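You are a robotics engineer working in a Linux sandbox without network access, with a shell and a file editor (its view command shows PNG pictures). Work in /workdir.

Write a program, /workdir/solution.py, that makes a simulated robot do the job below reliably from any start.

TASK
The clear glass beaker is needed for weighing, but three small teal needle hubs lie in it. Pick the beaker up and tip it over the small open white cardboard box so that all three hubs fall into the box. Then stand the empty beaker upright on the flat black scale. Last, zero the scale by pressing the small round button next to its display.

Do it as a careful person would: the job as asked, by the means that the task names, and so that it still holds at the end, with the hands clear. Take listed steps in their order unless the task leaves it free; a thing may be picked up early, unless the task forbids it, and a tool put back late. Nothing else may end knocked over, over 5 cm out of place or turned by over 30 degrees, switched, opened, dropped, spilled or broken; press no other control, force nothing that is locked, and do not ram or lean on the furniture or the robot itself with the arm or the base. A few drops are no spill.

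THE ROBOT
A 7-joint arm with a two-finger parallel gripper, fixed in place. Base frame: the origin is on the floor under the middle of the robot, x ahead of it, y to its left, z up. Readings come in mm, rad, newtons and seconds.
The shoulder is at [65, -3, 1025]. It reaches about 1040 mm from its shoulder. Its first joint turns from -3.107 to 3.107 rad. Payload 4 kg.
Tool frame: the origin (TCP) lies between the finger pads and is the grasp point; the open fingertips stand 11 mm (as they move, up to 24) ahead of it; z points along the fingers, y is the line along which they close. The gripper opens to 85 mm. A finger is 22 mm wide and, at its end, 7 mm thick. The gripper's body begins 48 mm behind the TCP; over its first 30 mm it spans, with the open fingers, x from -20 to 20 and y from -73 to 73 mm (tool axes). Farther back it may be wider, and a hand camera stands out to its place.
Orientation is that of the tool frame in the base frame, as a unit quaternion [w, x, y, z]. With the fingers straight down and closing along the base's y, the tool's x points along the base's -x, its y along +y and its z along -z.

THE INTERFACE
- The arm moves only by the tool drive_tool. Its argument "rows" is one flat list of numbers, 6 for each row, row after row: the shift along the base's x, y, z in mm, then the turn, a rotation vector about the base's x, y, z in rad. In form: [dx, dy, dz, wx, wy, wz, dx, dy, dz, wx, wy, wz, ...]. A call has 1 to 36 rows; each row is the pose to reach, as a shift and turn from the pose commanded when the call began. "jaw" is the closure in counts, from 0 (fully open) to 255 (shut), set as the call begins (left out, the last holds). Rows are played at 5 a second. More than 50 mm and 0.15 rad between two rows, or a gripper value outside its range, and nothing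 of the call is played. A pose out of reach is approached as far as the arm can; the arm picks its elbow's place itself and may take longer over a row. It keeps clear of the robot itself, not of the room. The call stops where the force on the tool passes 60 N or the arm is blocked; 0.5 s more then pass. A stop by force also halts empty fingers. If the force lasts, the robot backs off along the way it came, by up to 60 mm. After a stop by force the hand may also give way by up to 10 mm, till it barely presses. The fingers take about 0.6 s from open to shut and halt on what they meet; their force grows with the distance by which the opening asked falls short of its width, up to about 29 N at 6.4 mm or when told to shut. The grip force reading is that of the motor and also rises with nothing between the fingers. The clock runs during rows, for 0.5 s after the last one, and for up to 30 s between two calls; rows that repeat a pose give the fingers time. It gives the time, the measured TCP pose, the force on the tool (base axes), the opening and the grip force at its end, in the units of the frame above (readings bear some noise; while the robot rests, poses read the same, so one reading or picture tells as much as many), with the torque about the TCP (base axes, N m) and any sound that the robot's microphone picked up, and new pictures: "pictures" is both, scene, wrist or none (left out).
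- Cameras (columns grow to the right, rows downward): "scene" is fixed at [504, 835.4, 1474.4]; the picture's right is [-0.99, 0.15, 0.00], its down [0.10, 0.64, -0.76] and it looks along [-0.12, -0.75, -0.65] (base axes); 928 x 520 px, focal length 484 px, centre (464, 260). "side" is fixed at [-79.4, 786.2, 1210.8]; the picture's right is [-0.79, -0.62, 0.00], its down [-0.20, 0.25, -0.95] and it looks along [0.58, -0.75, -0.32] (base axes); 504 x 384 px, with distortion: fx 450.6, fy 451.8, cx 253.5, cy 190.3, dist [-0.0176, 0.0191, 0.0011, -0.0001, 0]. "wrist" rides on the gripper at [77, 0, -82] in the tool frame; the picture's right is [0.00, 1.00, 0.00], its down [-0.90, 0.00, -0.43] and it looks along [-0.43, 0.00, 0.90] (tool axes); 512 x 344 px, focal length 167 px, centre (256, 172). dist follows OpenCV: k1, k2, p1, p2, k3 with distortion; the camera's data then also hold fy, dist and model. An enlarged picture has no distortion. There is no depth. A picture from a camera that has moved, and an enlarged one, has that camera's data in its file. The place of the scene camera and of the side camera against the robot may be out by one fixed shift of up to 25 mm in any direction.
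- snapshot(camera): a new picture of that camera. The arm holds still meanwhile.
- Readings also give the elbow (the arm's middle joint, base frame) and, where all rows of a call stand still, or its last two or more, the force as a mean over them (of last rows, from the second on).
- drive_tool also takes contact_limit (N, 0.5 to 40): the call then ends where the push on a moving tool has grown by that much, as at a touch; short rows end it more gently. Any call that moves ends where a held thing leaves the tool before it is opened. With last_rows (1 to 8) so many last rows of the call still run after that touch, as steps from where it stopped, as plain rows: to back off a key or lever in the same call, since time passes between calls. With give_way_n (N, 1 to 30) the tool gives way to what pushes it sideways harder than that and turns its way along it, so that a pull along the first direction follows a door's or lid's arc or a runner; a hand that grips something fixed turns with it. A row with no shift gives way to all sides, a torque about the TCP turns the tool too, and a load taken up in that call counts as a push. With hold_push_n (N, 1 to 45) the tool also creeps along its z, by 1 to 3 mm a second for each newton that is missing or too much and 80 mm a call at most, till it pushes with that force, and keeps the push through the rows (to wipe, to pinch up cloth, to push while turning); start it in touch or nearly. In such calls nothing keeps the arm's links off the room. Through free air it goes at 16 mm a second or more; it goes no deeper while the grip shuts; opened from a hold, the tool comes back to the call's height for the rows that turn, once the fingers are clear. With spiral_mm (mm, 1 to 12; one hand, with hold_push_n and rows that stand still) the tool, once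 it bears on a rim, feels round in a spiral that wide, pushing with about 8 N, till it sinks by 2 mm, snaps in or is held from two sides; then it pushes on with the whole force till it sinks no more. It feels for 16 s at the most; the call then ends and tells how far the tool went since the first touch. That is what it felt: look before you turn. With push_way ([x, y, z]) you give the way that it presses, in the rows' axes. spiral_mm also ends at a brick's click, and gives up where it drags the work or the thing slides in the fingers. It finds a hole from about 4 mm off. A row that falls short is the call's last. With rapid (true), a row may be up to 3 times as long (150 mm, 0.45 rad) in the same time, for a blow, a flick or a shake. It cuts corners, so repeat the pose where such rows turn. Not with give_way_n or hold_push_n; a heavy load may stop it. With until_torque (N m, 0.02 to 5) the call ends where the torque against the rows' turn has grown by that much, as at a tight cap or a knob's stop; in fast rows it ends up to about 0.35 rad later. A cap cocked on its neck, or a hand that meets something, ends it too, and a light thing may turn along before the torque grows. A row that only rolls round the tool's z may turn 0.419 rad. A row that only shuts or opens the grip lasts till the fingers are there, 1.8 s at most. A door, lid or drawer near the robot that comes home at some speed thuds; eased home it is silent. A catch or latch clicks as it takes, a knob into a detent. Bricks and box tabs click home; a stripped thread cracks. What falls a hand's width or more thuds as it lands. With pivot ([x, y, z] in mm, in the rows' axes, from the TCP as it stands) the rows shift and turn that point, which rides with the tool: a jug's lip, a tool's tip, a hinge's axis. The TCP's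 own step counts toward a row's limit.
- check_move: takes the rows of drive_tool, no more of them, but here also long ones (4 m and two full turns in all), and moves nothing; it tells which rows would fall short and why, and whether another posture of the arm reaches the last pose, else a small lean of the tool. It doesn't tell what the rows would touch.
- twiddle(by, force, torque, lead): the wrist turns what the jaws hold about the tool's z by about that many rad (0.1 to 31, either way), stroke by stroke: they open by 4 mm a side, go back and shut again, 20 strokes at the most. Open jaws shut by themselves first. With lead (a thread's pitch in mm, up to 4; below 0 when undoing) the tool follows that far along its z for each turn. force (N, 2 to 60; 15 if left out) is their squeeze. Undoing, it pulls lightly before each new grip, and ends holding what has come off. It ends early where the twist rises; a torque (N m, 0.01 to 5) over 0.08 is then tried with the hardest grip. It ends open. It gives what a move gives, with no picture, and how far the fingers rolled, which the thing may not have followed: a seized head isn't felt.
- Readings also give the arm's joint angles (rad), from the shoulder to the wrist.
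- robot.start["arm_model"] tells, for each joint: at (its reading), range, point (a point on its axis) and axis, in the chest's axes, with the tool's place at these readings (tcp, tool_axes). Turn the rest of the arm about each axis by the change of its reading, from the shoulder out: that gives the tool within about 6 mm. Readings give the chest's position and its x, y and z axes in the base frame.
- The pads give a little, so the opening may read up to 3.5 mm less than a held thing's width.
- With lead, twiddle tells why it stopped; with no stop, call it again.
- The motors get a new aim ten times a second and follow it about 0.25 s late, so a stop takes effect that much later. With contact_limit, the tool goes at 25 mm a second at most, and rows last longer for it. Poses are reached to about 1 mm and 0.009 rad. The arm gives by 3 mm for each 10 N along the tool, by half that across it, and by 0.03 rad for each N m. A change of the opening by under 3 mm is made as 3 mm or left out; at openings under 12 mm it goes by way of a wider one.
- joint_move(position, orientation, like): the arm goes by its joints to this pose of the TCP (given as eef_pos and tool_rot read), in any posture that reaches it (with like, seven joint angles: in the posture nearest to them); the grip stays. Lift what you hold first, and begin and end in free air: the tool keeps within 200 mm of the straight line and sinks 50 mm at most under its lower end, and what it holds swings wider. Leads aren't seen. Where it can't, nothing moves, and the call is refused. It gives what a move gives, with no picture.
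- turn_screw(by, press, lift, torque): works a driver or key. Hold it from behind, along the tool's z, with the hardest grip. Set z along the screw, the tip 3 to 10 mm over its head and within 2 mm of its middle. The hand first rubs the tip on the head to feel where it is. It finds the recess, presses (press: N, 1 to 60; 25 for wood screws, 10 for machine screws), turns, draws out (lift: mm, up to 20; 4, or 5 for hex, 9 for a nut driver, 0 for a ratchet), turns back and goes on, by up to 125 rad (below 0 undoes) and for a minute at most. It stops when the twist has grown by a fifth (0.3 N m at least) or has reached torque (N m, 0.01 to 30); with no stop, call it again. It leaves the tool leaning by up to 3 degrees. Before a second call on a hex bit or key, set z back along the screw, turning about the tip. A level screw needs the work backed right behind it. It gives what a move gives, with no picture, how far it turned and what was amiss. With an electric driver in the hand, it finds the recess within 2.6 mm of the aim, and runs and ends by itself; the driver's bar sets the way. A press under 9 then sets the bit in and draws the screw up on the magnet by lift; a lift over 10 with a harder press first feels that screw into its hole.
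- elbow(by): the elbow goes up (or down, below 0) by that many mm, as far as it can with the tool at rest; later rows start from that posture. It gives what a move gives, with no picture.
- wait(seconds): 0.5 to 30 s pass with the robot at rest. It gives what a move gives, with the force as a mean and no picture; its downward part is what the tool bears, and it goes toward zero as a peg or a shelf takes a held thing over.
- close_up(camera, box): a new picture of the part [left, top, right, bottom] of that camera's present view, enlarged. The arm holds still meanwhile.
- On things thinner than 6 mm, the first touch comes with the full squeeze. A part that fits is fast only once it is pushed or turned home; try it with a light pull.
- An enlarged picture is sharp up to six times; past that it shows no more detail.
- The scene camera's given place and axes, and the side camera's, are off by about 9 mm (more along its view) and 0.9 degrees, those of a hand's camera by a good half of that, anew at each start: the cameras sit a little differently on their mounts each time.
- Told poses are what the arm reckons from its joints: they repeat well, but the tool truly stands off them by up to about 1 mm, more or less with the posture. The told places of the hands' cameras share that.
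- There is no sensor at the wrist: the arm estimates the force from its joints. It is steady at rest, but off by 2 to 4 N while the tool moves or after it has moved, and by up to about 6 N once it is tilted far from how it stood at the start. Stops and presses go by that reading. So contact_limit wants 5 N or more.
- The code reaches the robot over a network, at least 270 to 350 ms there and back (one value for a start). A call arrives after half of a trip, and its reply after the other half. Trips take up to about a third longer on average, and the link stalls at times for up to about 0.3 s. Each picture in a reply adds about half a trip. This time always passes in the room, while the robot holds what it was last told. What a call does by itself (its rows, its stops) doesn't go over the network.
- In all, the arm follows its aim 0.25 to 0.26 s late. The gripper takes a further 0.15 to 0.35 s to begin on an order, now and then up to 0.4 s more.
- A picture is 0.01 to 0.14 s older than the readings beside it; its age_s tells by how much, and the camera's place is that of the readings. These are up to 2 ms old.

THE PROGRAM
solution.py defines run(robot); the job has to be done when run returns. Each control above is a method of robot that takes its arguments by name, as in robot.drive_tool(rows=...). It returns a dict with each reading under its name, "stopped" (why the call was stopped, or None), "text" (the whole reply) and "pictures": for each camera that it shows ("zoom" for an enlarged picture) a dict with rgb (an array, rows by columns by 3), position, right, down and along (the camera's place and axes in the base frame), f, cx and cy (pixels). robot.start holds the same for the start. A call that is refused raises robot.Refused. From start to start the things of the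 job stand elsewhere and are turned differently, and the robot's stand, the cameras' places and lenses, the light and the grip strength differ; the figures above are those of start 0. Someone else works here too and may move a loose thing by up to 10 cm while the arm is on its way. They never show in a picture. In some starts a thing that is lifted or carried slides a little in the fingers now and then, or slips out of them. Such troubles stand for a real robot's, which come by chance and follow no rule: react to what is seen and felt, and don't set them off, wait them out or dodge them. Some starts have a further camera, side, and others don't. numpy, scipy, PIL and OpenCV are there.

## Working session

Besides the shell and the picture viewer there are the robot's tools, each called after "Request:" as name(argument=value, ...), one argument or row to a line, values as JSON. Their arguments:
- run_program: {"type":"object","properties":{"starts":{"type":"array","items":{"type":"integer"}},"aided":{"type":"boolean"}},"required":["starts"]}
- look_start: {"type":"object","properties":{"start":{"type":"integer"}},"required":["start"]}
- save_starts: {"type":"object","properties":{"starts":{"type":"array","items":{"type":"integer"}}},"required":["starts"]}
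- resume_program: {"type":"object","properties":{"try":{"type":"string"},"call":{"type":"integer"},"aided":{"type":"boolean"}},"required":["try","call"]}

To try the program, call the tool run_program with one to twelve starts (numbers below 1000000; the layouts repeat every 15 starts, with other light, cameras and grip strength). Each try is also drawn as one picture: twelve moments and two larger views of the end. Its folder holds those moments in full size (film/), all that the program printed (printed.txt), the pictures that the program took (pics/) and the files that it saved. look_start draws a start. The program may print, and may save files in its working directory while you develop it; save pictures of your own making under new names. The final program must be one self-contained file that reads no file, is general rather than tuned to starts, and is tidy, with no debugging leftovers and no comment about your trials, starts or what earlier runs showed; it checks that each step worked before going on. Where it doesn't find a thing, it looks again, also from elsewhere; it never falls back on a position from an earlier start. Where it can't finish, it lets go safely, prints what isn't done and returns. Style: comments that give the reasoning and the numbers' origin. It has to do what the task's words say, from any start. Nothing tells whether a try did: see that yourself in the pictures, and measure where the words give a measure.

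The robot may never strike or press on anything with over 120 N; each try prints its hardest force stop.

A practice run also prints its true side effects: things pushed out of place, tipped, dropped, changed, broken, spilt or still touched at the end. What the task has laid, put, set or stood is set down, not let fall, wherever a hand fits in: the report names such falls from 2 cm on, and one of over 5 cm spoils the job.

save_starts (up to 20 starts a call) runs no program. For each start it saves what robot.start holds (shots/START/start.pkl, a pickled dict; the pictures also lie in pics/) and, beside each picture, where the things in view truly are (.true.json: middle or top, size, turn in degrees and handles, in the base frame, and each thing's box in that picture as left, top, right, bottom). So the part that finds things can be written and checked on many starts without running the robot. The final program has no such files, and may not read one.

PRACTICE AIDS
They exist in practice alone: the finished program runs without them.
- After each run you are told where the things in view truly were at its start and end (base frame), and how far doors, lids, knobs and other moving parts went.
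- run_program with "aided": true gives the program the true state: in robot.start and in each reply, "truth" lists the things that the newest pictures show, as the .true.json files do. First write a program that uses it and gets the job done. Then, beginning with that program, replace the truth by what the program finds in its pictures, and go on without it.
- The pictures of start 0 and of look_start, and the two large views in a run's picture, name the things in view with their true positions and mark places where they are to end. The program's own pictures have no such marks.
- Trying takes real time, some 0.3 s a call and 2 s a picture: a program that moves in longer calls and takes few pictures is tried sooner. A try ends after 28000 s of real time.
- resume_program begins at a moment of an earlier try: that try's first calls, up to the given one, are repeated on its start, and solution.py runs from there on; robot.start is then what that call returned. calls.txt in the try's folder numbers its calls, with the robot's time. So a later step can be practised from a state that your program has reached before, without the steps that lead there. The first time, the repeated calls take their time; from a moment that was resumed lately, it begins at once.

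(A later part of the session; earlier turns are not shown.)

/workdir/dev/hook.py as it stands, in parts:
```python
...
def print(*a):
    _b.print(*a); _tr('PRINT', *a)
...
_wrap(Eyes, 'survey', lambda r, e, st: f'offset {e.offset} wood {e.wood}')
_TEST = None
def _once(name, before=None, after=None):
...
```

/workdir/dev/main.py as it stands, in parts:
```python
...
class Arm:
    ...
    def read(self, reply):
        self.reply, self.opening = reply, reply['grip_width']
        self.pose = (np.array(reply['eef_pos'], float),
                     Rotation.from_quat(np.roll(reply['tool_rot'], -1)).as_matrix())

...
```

View /workdir/runs/038_start7/film.png

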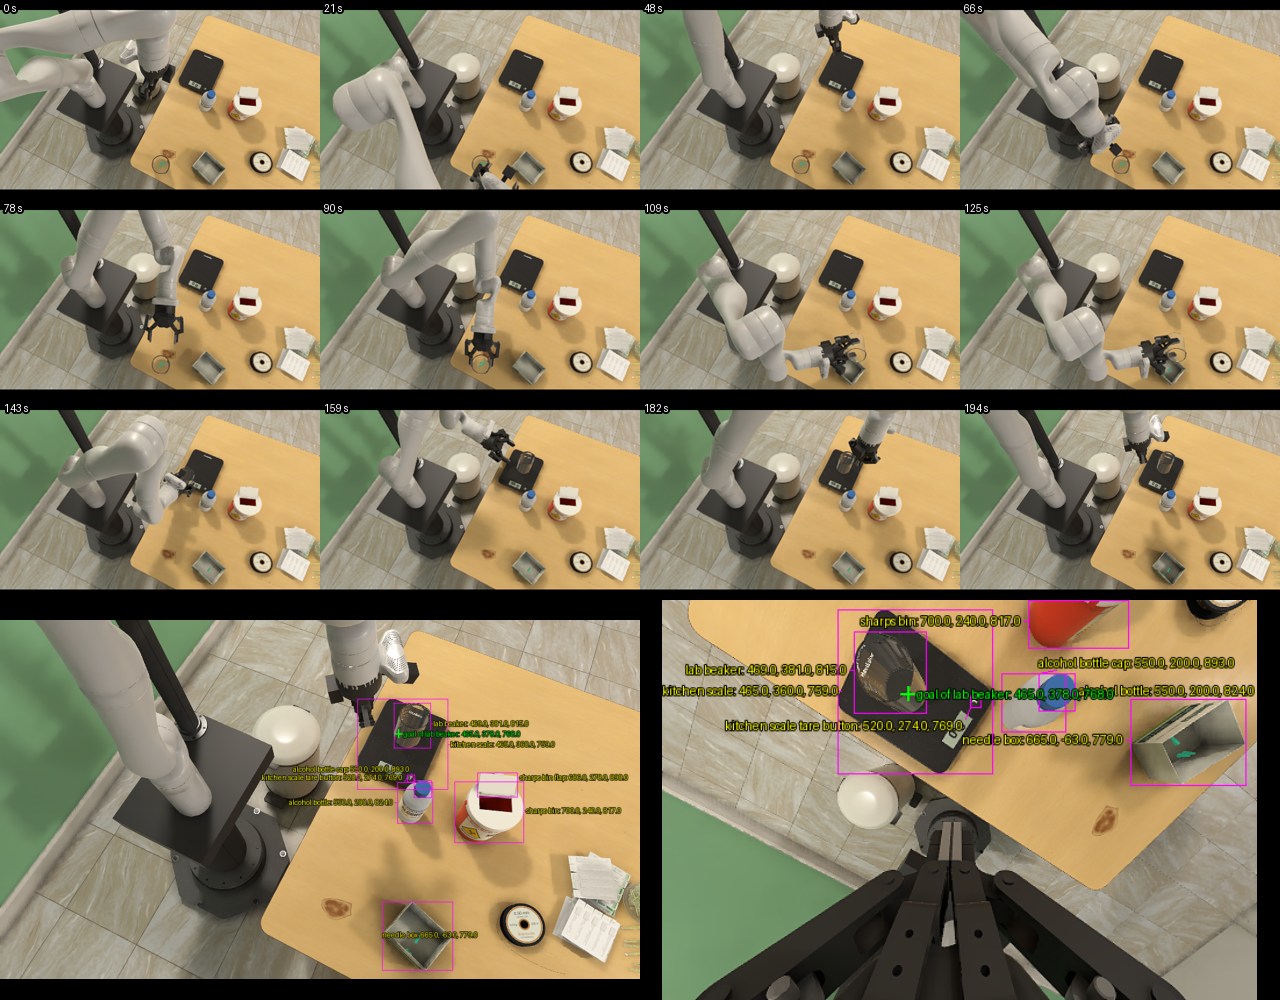

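```bash
cd /workdir; cat dev/main.py dev/hook.py | sed "s/^_TEST = None/_TEST = 'scale'/" > solution.py; awk 'length>100{print FILENAME": "FNR}' dev/main.py; python3 -m pyflakes dev/main.py 2>&1 | head; python3 - <<'P'
import ast,re
src=open('/workdir/dev/main.py').read(); t=ast.parse(src)
names=set()
for n in ast.walk(t):
    if isinstance(n,(ast.FunctionDef,ast.ClassDef)): names.add(n.name)
    if isinstance(n,ast.Name) and isinstance(n.ctx,ast.Store): names.add(n.id)
    if isinstance(n,ast.Attribute) and isinstance(n.ctx,ast.Store): names.add(n.attr)
    if isinstance(n,ast.alias): names.add(n.asname or n.name)
for n in sorted(names):
    if len(re.findall(r'\b'+re.escape(n)+r'\b',src))<2: print('once:',n)
P
grep -n -i -E "trial|start [0-9]|earlier|run [0-9]|debug|showed|tested" dev/main.py
```

```text
python3.13: No module named pyflakes
```

Request:
run_program(
  starts=[3,9],
  aided=true,
)

```text
start 3: the program ran to its end; ended at 372 s after 183 calls; force stops 0; side effects: none; picture: runs/039_start3/film.png
truly, at the start (base frame, mm): lab beaker middle [577.0, -69.0, 797.0], turned -69.0 degrees; needle box middle [547.0, 64.0, 779.0], turned -120.0 degrees; kitchen scale pan top [465.0, 428.0, 768.0], turned 0.0 degrees; kitchen scale tare button middle [520.0, 324.0, 769.0], slid to -0.0 (shut 0.0, open 2.0)
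truly, at the end (base frame, mm): lab beaker middle [469.0, 431.0, 815.0], turned -100.0 degrees; needle box middle [547.0, 64.0, 779.0], turned -120.0 degrees; kitchen scale pan top [465.0, 428.0, 768.0], turned 0.0 degrees; kitchen scale tare button middle [520.0, 324.0, 769.0], slid to -0.0 (shut 0.0, open 2.0); alcohol bottle cap middle [550.0, 250.0, 893.0], turned 10.0 degrees; alcohol bottle middle [550.0, 250.0, 824.0], turned 10.0 degrees; kitchen scale middle [465.0, 410.0, 759.0], turned 0.0 degrees; sharps bin flap middle [686.0, 328.0, 898.0], turned to 150.0 degrees (shut 0.0, open 150.0); sharps bin middle [700.0, 290.0, 817.0], turned 20.0 degrees
truly, parts that move: kitchen scale tare button slides from 0 (shut) to 2 (open) mm: -0 at the start, -0 to 1.2 on the way, -0 at the end; sharps bin flap turns from 0 (shut) to 150 (open) degrees: 150 at the start, 150 to 150 on the way, 150 at the end
Setback: the beaker does not stand on the middle of the pan.
Done: empty the beaker
Done: get all three hubs into the box
Done: stand the beaker on the scale
Done: zero the scale

start 9: the program ran to its end; ended at 311 s after 136 calls; force stops 0; side effects: none; picture: runs/039_start9/film.png
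truly, at the start (base frame, mm): lab beaker middle [505.0, -80.0, 797.0], turned 79.0 degrees; needle box middle [639.0, -42.0, 779.0], turned -100.0 degrees; kitchen scale pan top [415.0, 428.0, 768.0], turned 0.0 degrees; kitchen scale tare button middle [470.0, 324.0, 769.0], slid to -0.0 (shut 0.0, open 2.0); alcohol bottle cap middle [500.0, 250.0, 893.0], turned 10.0 degrees; kitchen scale middle [415.0, 410.0, 759.0], turned 0.0 degrees; alcohol bottle middle [500.0, 250.0, 824.0], turned 10.0 degrees
truly, at the end (base frame, mm): lab beaker middle [419.0, 427.0, 815.0], turned 149.0 degrees; needle box middle [639.0, -42.0, 779.0], turned -100.0 degrees; kitchen scale pan top [415.0, 428.0, 768.0], turned 0.0 degrees; kitchen scale tare button middle [470.0, 324.0, 769.0], slid to -0.0 (shut 0.0, open 2.0); alcohol bottle cap middle [500.0, 250.0, 893.0], turned 10.0 degrees; alcohol bottle middle [500.0, 250.0, 824.0], turned 10.0 degrees; kitchen scale middle [415.0, 410.0, 759.0], turned 0.0 degrees; sharps bin flap middle [636.0, 328.0, 898.0], turned to 150.0 degrees (shut 0.0, open 150.0); sharps bin middle [650.0, 290.0, 817.0], turned 20.0 degrees
truly, parts that move: kitchen scale tare button slides from 0 (shut) to 2 (open) mm: -0 at the start, -0 to 0.9 on the way, -0 at the end; sharps bin flap turns from 0 (shut) to 150 (open) degrees: 150 at the start, 150 to 150 on the way, 150 at the end
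Setback: the beaker does not stand on the middle of the pan.
Done: empty the beaker
Done: get all three hubs into the box
Done: stand the beaker on the scale
Done: zero the scale
```

```bash
cd /workdir; cp dev/main.py solution.py; cp dev/main.py dev/main_v8.py; md5sum solution.py
```

```text
0d30e3157aac83b7e773593935533eff  solution.py
```

Request:
run_program(
  starts=[510,511,512,513,514,515,516,517,518,519,520,521],
)

```text
start 510: the program ran to its end; ended at 201 s after 85 calls; force stops 0; side effects: none; picture: runs/040_start510/film.png
truly, at the start (base frame, mm): lab beaker middle [414.0, -79.0, 797.0], turned -170.0 degrees; needle box middle [636.0, -83.0, 779.0], turned -76.0 degrees; kitchen scale pan top [465.0, 428.0, 768.0], turned 0.0 degrees; kitchen scale tare button middle [520.0, 324.0, 769.0], slid to -0.0 (shut 0.0, open 2.0); alcohol bottle cap middle [550.0, 250.0, 893.0], turned 10.0 degrees
truly, at the end (base frame, mm): lab beaker middle [467.0, 429.0, 815.0], turned -84.0 degrees; needle box middle [636.0, -83.0, 779.0], turned -76.0 degrees; kitchen scale pan top [465.0, 428.0, 768.0], turned 0.0 degrees; kitchen scale tare button middle [520.0, 324.0, 769.0], slid to -0.0 (shut 0.0, open 2.0); alcohol bottle cap middle [550.0, 250.0, 893.0], turned 10.0 degrees; alcohol bottle middle [550.0, 250.0, 824.0], turned 10.0 degrees; kitchen scale middle [465.0, 410.0, 759.0], turned 0.0 degrees; sharps bin flap middle [686.0, 328.0, 898.0], turned to 150.0 degrees (shut 0.0, open 150.0); sharps bin middle [700.0, 290.0, 817.0], turned 20.0 degrees
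truly, parts that move: kitchen scale tare button slides from 0 (shut) to 2 (open) mm: -0 at the start, -0 to 1.4 on the way, -0 at the end; sharps bin flap turns from 0 (shut) to 150 (open) degrees: 150 at the start, 150 to 150 on the way, 150 at the end
Done: empty the beaker
Done: get all three hubs into the box
Done: stand the beaker on the scale
Done: zero the scale

start 511: the program ran to its end; ended at 201 s after 85 calls; force stops 0; side effects: none; picture: runs/040_start511/film.png
truly, at the start (base frame, mm): lab beaker middle [412.0, 48.0, 797.0], turned -7.0 degrees; needle box middle [622.0, -101.0, 779.0], turned 100.0 degrees; kitchen scale pan top [465.0, 428.0, 768.0], turned 0.0 degrees; kitchen scale tare button middle [520.0, 324.0, 769.0], slid to -0.0 (shut 0.0, open 2.0); alcohol bottle cap middle [550.0, 250.0, 893.0], turned 10.0 degrees
truly, at the end (base frame, mm): lab beaker middle [468.0, 429.0, 815.0], turned 62.0 degrees; needle box middle [622.0, -101.0, 779.0], turned 100.0 degrees; kitchen scale pan top [465.0, 428.0, 768.0], turned 0.0 degrees; kitchen scale tare button middle [520.0, 324.0, 769.0], slid to -0.0 (shut 0.0, open 2.0); alcohol bottle cap middle [550.0, 250.0, 893.0], turned 10.0 degrees; alcohol bottle middle [550.0, 250.0, 824.0], turned 10.0 degrees; kitchen scale middle [465.0, 410.0, 759.0], turned 0.0 degrees; sharps bin flap middle [686.0, 328.0, 898.0], turned to 150.0 degrees (shut 0.0, open 150.0); sharps bin middle [700.0, 290.0, 817.0], turned 20.0 degrees
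truly, parts that move: kitchen scale tare button slides from 0 (shut) to 2 (open) mm: -0 at the start, -0 to 1.2 on the way, -0 at the end; sharps bin flap turns from 0 (shut) to 150 (open) degrees: 150 at the start, 150 to 150 on the way, 150 at the end
Done: empty the beaker
Done: get all three hubs into the box
Done: stand the beaker on the scale
Done: zero the scale

start 512: the program ran to its end; ended at 198 s after 83 calls; force stops 0; side effects: none; picture: runs/040_start512/film.png
truly, at the start (base frame, mm): lab beaker middle [534.0, -81.0, 797.0], turned -120.0 degrees; needle box middle [789.0, -5.0, 779.0], turned -85.0 degrees; kitchen scale pan top [515.0, 428.0, 768.0], turned 0.0 degrees; kitchen scale tare button middle [570.0, 324.0, 769.0], slid to -0.0 (shut 0.0, open 2.0)
truly, at the end (base frame, mm): lab beaker middle [518.0, 428.0, 815.0], turned -50.0 degrees; needle box middle [789.0, -5.0, 779.0], turned -85.0 degrees; kitchen scale pan top [515.0, 428.0, 768.0], turned 0.0 degrees; kitchen scale tare button middle [570.0, 324.0, 769.0], slid to -0.0 (shut 0.0, open 2.0); alcohol bottle cap middle [600.0, 250.0, 893.0], turned 10.0 degrees; alcohol bottle middle [600.0, 250.0, 824.0], turned 10.0 degrees; kitchen scale middle [515.0, 410.0, 759.0], turned 0.0 degrees; sharps bin flap middle [736.0, 328.0, 898.0], turned to 150.0 degrees (shut 0.0, open 150.0); sharps bin middle [750.0, 290.0, 817.0], turned 20.0 degrees
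truly, parts that move: kitchen scale tare button slides from 0 (shut) to 2 (open) mm: -0 at the start, -0 to 0.9 on the way, -0 at the end; sharps bin flap turns from 0 (shut) to 150 (open) degrees: 150 at the start, 150 to 150 on the way, 150 at the end
Done: empty the beaker
Done: get all three hubs into the box
Done: stand the beaker on the scale
Done: zero the scale

start 513: the program ran to its end; ended at 202 s after 86 calls; force stops 0; side effects: none; picture: runs/040_start513/film.png
truly, at the start (base frame, mm): lab beaker middle [577.0, -69.0, 797.0], turned -69.0 degrees; needle box middle [547.0, 64.0, 779.0], turned -120.0 degrees; kitchen scale pan top [465.0, 428.0, 768.0], turned 0.0 degrees; kitchen scale tare button middle [520.0, 324.0, 769.0], slid to -0.0 (shut 0.0, open 2.0); alcohol bottle cap middle [550.0, 250.0, 893.0], turned 10.0 degrees; alcohol bottle middle [550.0, 250.0, 824.0], turned 10.0 degrees; sharps bin flap middle [686.0, 328.0, 898.0], turned to 150.0 degrees (shut 0.0, open 150.0); sharps bin middle [700.0, 290.0, 817.0], turned 20.0 degrees; kitchen scale middle [465.0, 410.0, 759.0], turned 0.0 degrees
truly, at the end (base frame, mm): lab beaker middle [463.0, 430.0, 815.0], turned -99.0 degrees; needle box middle [547.0, 64.0, 779.0], turned -120.0 degrees; kitchen scale pan top [465.0, 428.0, 768.0], turned 0.0 degrees; kitchen scale tare button middle [520.0, 324.0, 769.0], slid to -0.0 (shut 0.0, open 2.0); alcohol bottle cap middle [550.0, 250.0, 893.0], turned 10.0 degrees; alcohol bottle middle [550.0, 250.0, 824.0], turned 10.0 degrees; kitchen scale middle [465.0, 410.0, 759.0], turned 0.0 degrees; sharps bin flap middle [686.0, 328.0, 898.0], turned to 150.0 degrees (shut 0.0, open 150.0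); sharps bin middle [700.0, 290.0, 817.0], turned 20.0 degrees
truly, parts that move: kitchen scale tare button slides from 0 (shut) to 2 (open) mm: -0 at the start, -0 to 1.4 on the way, -0 at the end; sharps bin flap turns from 0 (shut) to 150 (open) degrees: 150 at the start, 150 to 150 on the way, 150 at the end
Done: empty the beaker
Done: get all three hubs into the box
Done: stand the beaker on the scale
Done: zero the scale

start 514: the program ran to its end; ended at 201 s after 87 calls; force stops 0; side effects: none; picture: runs/040_start514/film.png
truly, at the start (base frame, mm): lab beaker middle [413.0, 3.0, 797.0], turned 76.0 degrees; needle box middle [733.0, -52.0, 779.0], turned -86.0 degrees; kitchen scale pan top [415.0, 428.0, 768.0], turned 0.0 degrees; kitchen scale tare button middle [470.0, 324.0, 769.0], slid to -0.0 (shut 0.0, open 2.0); alcohol bottle cap middle [500.0, 250.0, 893.0], turned 10.0 degrees
truly, at the end (base frame, mm): lab beaker middle [421.0, 429.0, 815.0], turned 150.0 degrees; needle box middle [733.0, -52.0, 779.0], turned -86.0 degrees; kitchen scale tare button middle [470.0, 324.0, 769.0], slid to -0.0 (shut 0.0, open 2.0); alcohol bottle cap middle [500.0, 250.0, 893.0], turned 10.0 degrees; alcohol bottle middle [500.0, 250.0, 824.0], turned 10.0 degrees; kitchen scale middle [415.0, 410.0, 759.0], turned 0.0 degrees; sharps bin flap middle [636.0, 328.0, 898.0], turned to 150.0 degrees (shut 0.0, open 150.0); sharps bin middle [650.0, 290.0, 817.0], turned 20.0 degrees
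truly, parts that move: kitchen scale tare button slides from 0 (shut) to 2 (open) mm: -0 at the start, -0 to 1 on the way, -0 at the end; sharps bin flap turns from 0 (shut) to 150 (open) degrees: 150 at the start, 150 to 150 on the way, 150 at the end
Done: empty the beaker
Done: get all three hubs into the box
Done: stand the beaker on the scale
Done: zero the scale

start 515: the program ran to its end; ended at 196 s after 83 calls; force stops 0; side effects: none; picture: runs/040_start515/film.png
truly, at the start (base frame, mm): lab beaker middle [600.0, 65.0, 797.0], turned 86.0 degrees; needle box middle [723.0, 42.0, 779.0], turned 41.0 degrees; kitchen scale pan top [515.0, 428.0, 768.0], turned 0.0 degrees; kitchen scale tare button middle [570.0, 324.0, 769.0], slid to -0.0 (shut 0.0, open 2.0); alcohol bottle cap middle [600.0, 250.0, 893.0], turned 10.0 degrees; alcohol bottle middle [600.0, 250.0, 824.0], turned 10.0 degrees
truly, at the end (base frame, mm): lab beaker middle [515.0, 431.0, 815.0], turned 133.0 degrees; needle box middle [723.0, 42.0, 779.0], turned 41.0 degrees; kitchen scale pan top [515.0, 428.0, 768.0], turned 0.0 degrees; kitchen scale tare button middle [570.0, 324.0, 769.0], slid to -0.0 (shut 0.0, open 2.0); alcohol bottle cap middle [600.0, 250.0, 893.0], turned 10.0 degrees; alcohol bottle middle [600.0, 250.0, 824.0], turned 10.0 degrees; kitchen scale middle [515.0, 410.0, 759.0], turned 0.0 degrees; sharps bin flap middle [736.0, 328.0, 898.0], turned to 150.0 degrees (shut 0.0, open 150.0); sharps bin middle [750.0, 290.0, 817.0], turned 20.0 degrees
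truly, parts that move: kitchen scale tare button slides from 0 (shut) to 2 (open) mm: -0 at the start, -0 to 1.5 on the way, -0 at the end; sharps bin flap turns from 0 (shut) to 150 (open) degrees: 150 at the start, 150 to 150 on the way, 150 at the end
Done: empty the beaker
Done: get all three hubs into the box
Done: stand the beaker on the scale
Done: zero the scale

start 516: the program ran to its end; ended at 204 s after 87 calls; force stops 0; side effects: none; picture: runs/040_start516/film.png
truly, at the start (base frame, mm): lab beaker middle [498.0, -2.0, 797.0], turned 29.0 degrees; needle box middle [831.0, -11.0, 779.0], turned 151.0 degrees; kitchen scale pan top [465.0, 478.0, 768.0], turned 0.0 degrees; kitchen scale tare button middle [520.0, 374.0, 769.0], slid to -0.0 (shut 0.0, open 2.0); alcohol bottle cap middle [550.0, 300.0, 893.0], turned 10.0 degrees
truly, at the end (base frame, mm): lab beaker middle [470.0, 476.0, 815.0], turned 103.0 degrees; needle box middle [831.0, -11.0, 779.0], turned 151.0 degrees; kitchen scale pan top [465.0, 478.0, 768.0], turned 0.0 degrees; kitchen scale tare button middle [520.0, 374.0, 769.0], slid to -0.0 (shut 0.0, open 2.0); alcohol bottle cap middle [550.0, 300.0, 893.0], turned 10.0 degrees; alcohol bottle middle [550.0, 300.0, 824.0], turned 10.0 degrees; kitchen scale middle [465.0, 460.0, 759.0], turned 0.0 degrees; sharps bin flap middle [686.0, 378.0, 898.0], turned to 150.0 degrees (shut 0.0, open 150.0); sharps bin middle [700.0, 340.0, 817.0], turned 20.0 degrees
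truly, parts that move: kitchen scale tare button slides from 0 (shut) to 2 (open) mm: -0 at the start, -0 to 1.2 on the way, -0 at the end; sharps bin flap turns from 0 (shut) to 150 (open) degrees: 150 at the start, 150 to 150 on the way, 150 at the end
Done: empty the beaker
Done: get all three hubs into the box
Done: stand the beaker on the scale
Done: zero the scale

start 517: the program ran to its end; ended at 201 s after 88 calls; force stops 0; side effects: none; picture: runs/040_start517/film.png
truly, at the start (base frame, mm): lab beaker middle [485.0, -144.0, 797.0], turned 151.0 degrees; needle box middle [665.0, -63.0, 779.0], turned 162.0 degrees; kitchen scale pan top [465.0, 378.0, 768.0], turned 0.0 degrees; kitchen scale tare button middle [520.0, 274.0, 769.0], slid to -0.0 (shut 0.0, open 2.0); alcohol bottle cap middle [550.0, 200.0, 893.0], turned 10.0 degrees; alcohol bottle middle [550.0, 200.0, 824.0], turned 10.0 degrees; sharps bin flap middle [686.0, 278.0, 898.0], turned to 150.0 degrees (shut 0.0, open 150.0); sharps bin middle [700.0, 240.0, 817.0], turned 20.0 degrees; kitchen scale middle [465.0, 360.0, 759.0], turned 0.0 degrees
truly, at the end (base frame, mm): lab beaker middle [470.0, 380.0, 815.0], turned -133.0 degrees; needle box middle [665.0, -63.0, 779.0], turned 163.0 degrees; kitchen scale pan top [465.0, 378.0, 768.0], turned 0.0 degrees; kitchen scale tare button middle [520.0, 274.0, 769.0], slid to -0.0 (shut 0.0, open 2.0); alcohol bottle cap middle [550.0, 200.0, 893.0], turned 10.0 degrees; alcohol bottle middle [550.0, 200.0, 824.0], turned 10.0 degrees; kitchen scale middle [465.0, 360.0, 759.0], turned 0.0 degrees; sharps bin flap middle [686.0, 278.0, 898.0], turned to 150.0 degrees (shut 0.0, open 150.0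); sharps bin middle [700.0, 240.0, 817.0], turned 20.0 degrees
truly, parts that move: kitchen scale tare button slides from 0 (shut) to 2 (open) mm: -0 at the start, -0 to 1.5 on the way, -0 at the end; sharps bin flap turns from 0 (shut) to 150 (open) degrees: 150 at the start, 150 to 150 on the way, 150 at the end
Done: empty the beaker
Done: get all three hubs into the box
Done: stand the beaker on the scale
Done: zero the scale

start 518: the program ran to its end; ended at 185 s after 80 calls; force stops 0; side effects: none; picture: runs/040_start518/film.png
truly, at the start (base frame, mm): lab beaker middle [541.0, 70.0, 797.0], turned -127.0 degrees; needle box middle [572.0, -84.0, 779.0], turned -160.0 degrees; kitchen scale pan top [415.0, 428.0, 768.0], turned 0.0 degrees; kitchen scale tare button middle [470.0, 324.0, 769.0], slid to -0.0 (shut 0.0, open 2.0); alcohol bottle cap middle [500.0, 250.0, 893.0], turned 10.0 degrees
truly, at the end (base frame, mm): lab beaker middle [412.0, 429.0, 815.0], turned -85.0 degrees; needle box middle [572.0, -84.0, 779.0], turned -161.0 degrees; kitchen scale pan top [415.0, 428.0, 768.0], turned 0.0 degrees; kitchen scale tare button middle [470.0, 324.0, 769.0], slid to -0.0 (shut 0.0, open 2.0); alcohol bottle cap middle [500.0, 250.0, 893.0], turned 10.0 degrees; alcohol bottle middle [500.0, 250.0, 824.0], turned 10.0 degrees; kitchen scale middle [415.0, 410.0, 759.0], turned 0.0 degrees; sharps bin flap middle [636.0, 328.0, 898.0], turned to 150.0 degrees (shut 0.0, open 150.0); sharps bin middle [650.0, 290.0, 817.0], turned 20.0 degrees
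truly, parts that move: kitchen scale tare button slides from 0 (shut) to 2 (open) mm: -0 at the start, -0 to 1 on the way, -0 at the end; sharps bin flap turns from 0 (shut) to 150 (open) degrees: 150 at the start, 150 to 150 on the way, 150 at the end
Done: empty the beaker
Done: get all three hubs into the box
Done: stand the beaker on the scale
Done: zero the scale

start 519: the program ran to its end; ended at 200 s after 85 calls; force stops 0; side effects: none; picture: runs/040_start519/film.png
truly, at the start (base frame, mm): lab beaker middle [505.0, -80.0, 797.0], turned 79.0 degrees; needle box middle [639.0, -42.0, 779.0], turned -100.0 degrees; kitchen scale pan top [415.0, 428.0, 768.0], turned 0.0 degrees; kitchen scale tare button middle [470.0, 324.0, 769.0], slid to -0.0 (shut 0.0, open 2.0); alcohol bottle cap middle [500.0, 250.0, 893.0], turned 10.0 degrees
truly, at the end (base frame, mm): lab beaker middle [423.0, 432.0, 815.0], turned 150.0 degrees; needle box middle [639.0, -42.0, 779.0], turned -100.0 degrees; kitchen scale pan top [415.0, 428.0, 768.0], turned 0.0 degrees; kitchen scale tare button middle [470.0, 324.0, 769.0], slid to -0.0 (shut 0.0, open 2.0); alcohol bottle cap middle [500.0, 250.0, 893.0], turned 10.0 degrees; alcohol bottle middle [500.0, 250.0, 824.0], turned 10.0 degrees; kitchen scale middle [415.0, 410.0, 759.0], turned 0.0 degrees; sharps bin flap middle [636.0, 328.0, 898.0], turned to 150.0 degrees (shut 0.0, open 150.0); sharps bin middle [650.0, 290.0, 817.0], turned 20.0 degrees
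truly, parts that move: kitchen scale tare button slides from 0 (shut) to 2 (open) mm: -0 at the start, -0 to 1 on the way, -0 at the end; sharps bin flap turns from 0 (shut) to 150 (open) degrees: 150 at the start, 150 to 150 on the way, 150 at the end
Done: empty the beaker
Done: get all three hubs into the box
Done: stand the beaker on the scale
Done: zero the scale

start 520: the program ran to its end; ended at 192 s after 83 calls; force stops 0; side effects: none; picture: runs/040_start520/film.png
truly, at the start (base frame, mm): lab beaker middle [431.0, 10.0, 797.0], turned -152.0 degrees; needle box middle [708.0, -10.0, 779.0], turned -84.0 degrees; kitchen scale pan top [465.0, 478.0, 768.0], turned 0.0 degrees; kitchen scale tare button middle [520.0, 374.0, 769.0], slid to -0.0 (shut 0.0, open 2.0); alcohol bottle cap middle [550.0, 300.0, 893.0], turned 10.0 degrees; alcohol bottle middle [550.0, 300.0, 824.0], turned 10.0 degrees; sharps bin flap middle [686.0, 378.0, 898.0], turned to 150.0 degrees (shut 0.0, open 150.0)
truly, at the end (base frame, mm): lab beaker middle [466.0, 482.0, 815.0], turned -80.0 degrees; needle box middle [708.0, -10.0, 779.0], turned -84.0 degrees; kitchen scale pan top [465.0, 478.0, 768.0], turned 0.0 degrees; kitchen scale tare button middle [520.0, 374.0, 769.0], slid to -0.0 (shut 0.0, open 2.0); alcohol bottle cap middle [550.0, 300.0, 893.0], turned 10.0 degrees; alcohol bottle middle [550.0, 300.0, 824.0], turned 10.0 degrees; kitchen scale middle [465.0, 460.0, 759.0], turned 0.0 degrees; sharps bin flap middle [686.0, 378.0, 898.0], turned to 150.0 degrees (shut 0.0, open 150.0); sharps bin middle [700.0, 340.0, 817.0], turned 20.0 degrees
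truly, parts that move: kitchen scale tare button slides from 0 (shut) to 2 (open) mm: -0 at the start, -0 to 1.4 on the way, -0 at the end; sharps bin flap turns from 0 (shut) to 150 (open) degrees: 150 at the start, 150 to 150 on the way, 150 at the end
Done: empty the beaker
Done: get all three hubs into the box
Done: stand the beaker on the scale
Done: zero the scale

start 521: the program ran to its end; ended at 199 s after 80 calls; force stops 0; side effects: none; picture: runs/040_start521/film.png
truly, at the start (base frame, mm): lab beaker middle [606.0, -16.0, 797.0], turned 57.0 degrees; needle box middle [629.0, -143.0, 779.0], turned -108.0 degrees; kitchen scale pan top [465.0, 378.0, 768.0], turned 0.0 degrees; kitchen scale tare button middle [520.0, 274.0, 769.0], slid to -0.0 (shut 0.0, open 2.0); alcohol bottle cap middle [550.0, 200.0, 893.0], turned 10.0 degrees
truly, at the end (base frame, mm): lab beaker middle [467.0, 378.0, 815.0], turned 114.0 degrees; needle box middle [629.0, -143.0, 779.0], turned -109.0 degrees; kitchen scale pan top [465.0, 378.0, 768.0], turned 0.0 degrees; kitchen scale tare button middle [520.0, 274.0, 769.0], slid to -0.0 (shut 0.0, open 2.0); alcohol bottle cap middle [550.0, 200.0, 893.0], turned 10.0 degrees; alcohol bottle middle [550.0, 200.0, 824.0], turned 10.0 degrees; kitchen scale middle [465.0, 360.0, 759.0], turned 0.0 degrees; sharps bin flap middle [686.0, 278.0, 898.0], turned to 150.0 degrees (shut 0.0, open 150.0); sharps bin middle [700.0, 240.0, 817.0], turned 20.0 degrees
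truly, parts that move: kitchen scale tare button slides from 0 (shut) to 2 (open) mm: -0 at the start, -0 to 1 on the way, -0 at the end; sharps bin flap turns from 0 (shut) to 150 (open) degrees: 150 at the start, 150 to 150 on the way, 150 at the end
Done: empty the beaker
Done: get all three hubs into the box
Done: stand the beaker on the scale
Done: zero the scale
```

```bash
cd /workdir; cat dev/ends.py; python3 dev/ends.py 040; python3 -c "
from PIL import Image; print(Image.open('/tmp/ends.png').size)"
```

```text
# last box close-up and last display close-up of each try
import sys,glob,cv2,numpy as np,re
ims=[]
for d in sorted(glob.glob(f'/workdir/runs/{sys.argv[1]}_start*'),key=lambda d:int(re.findall(r'\d+$',d)[0])):
    p=sorted(f for f in glob.glob(d+'/pics/*zoom*.png'))
    box=cv2.imread(p[-5]); h,w=box.shape[:2]; box=box[h//5:4*h//5,w//4:3*w//4]
    row=np.hstack([cv2.resize(box,(300,240)),cv2.resize(cv2.imread(p[-2]),(357,240)),cv2.resize(cv2.imread(p[-1]),(180,240))])
    cv2.putText(row,d.split('start')[-1],(4,20),0,0.7,(0,0,255),2); ims.append(row)
if len(ims)%2: ims.append(ims[0]*0)
cv2.imwrite('/tmp/ends.png',np.vstack([np.hstack(ims[k:k+2]) for k in range(0,len(ims),2)]))
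(1674, 1440)
```

View /tmp/ends.png

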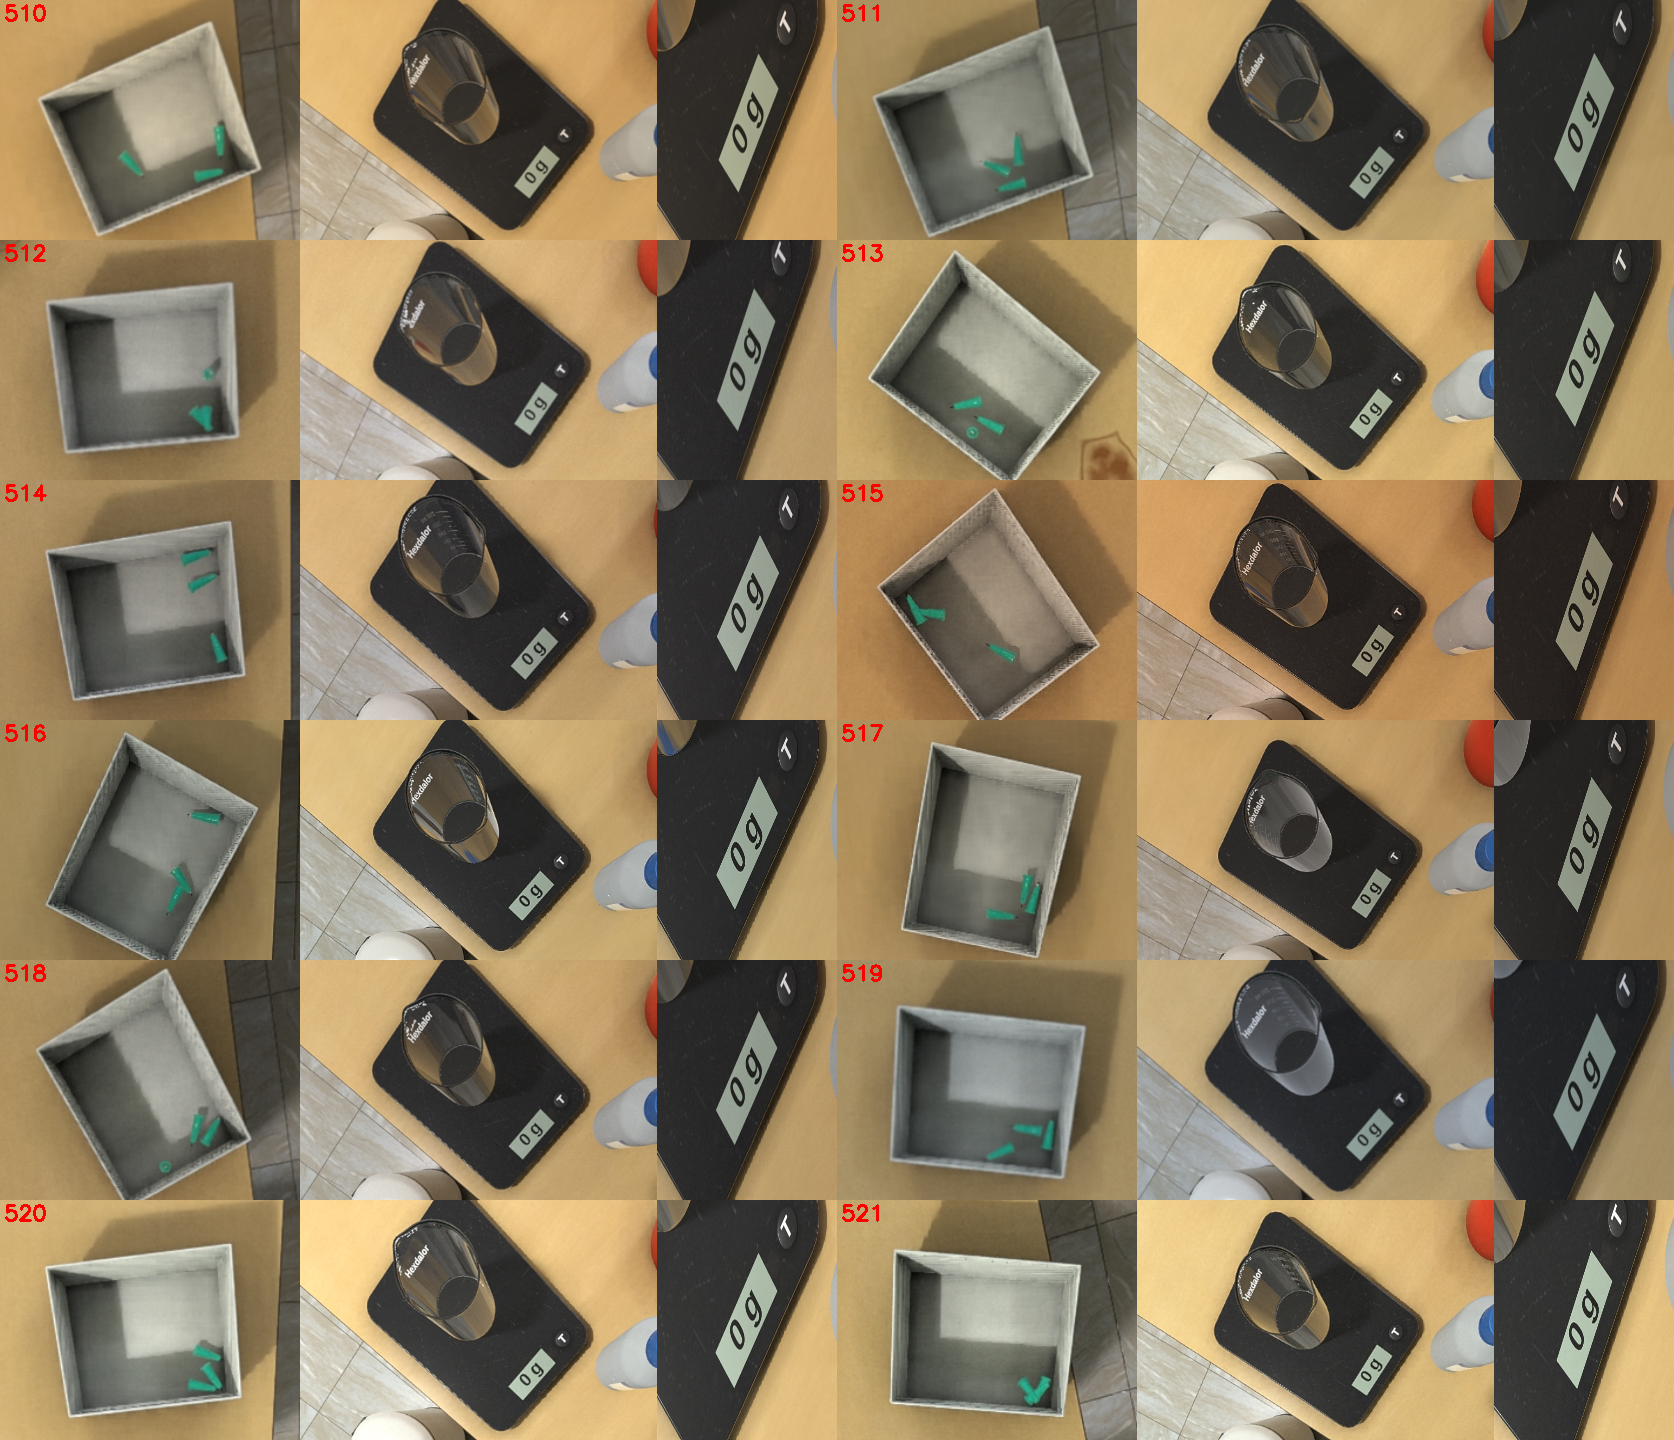

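```bash
cd /workdir; cat > dev/heap.py <<'P'
# enlarged teal region of the last box close-up
import sys,glob,cv2,numpy as np
ims=[]
for name in sys.argv[1:]:
    p=sorted(glob.glob(f'/workdir/runs/{name}/pics/*zoom*.png')); im=cv2.imread(p[-5]).astype(int)
    m=(im[...,1]-im[...,2]>45); ys,xs=np.nonzero(m); cy,cx=(ys.min()+ys.max())//2,(xs.min()+xs.max())//2
    r=max(np.ptp(ys),np.ptp(xs))//2+14
    c=cv2.resize(im[max(cy-r,0):cy+r,max(cx-r,0):cx+r].astype(np.uint8),(360,360),interpolation=cv2.INTER_CUBIC)
    c=cv2.convertScaleAbs(c,alpha=1.5); cv2.putText(c,name,(4,20),0,0.6,(0,0,255),2); ims.append(c)
cv2.imwrite('/tmp/heap.png',np.hstack(ims))
P
python3 dev/heap.py 040_start512 040_start515 040_start521
```

```text
(no output)
```

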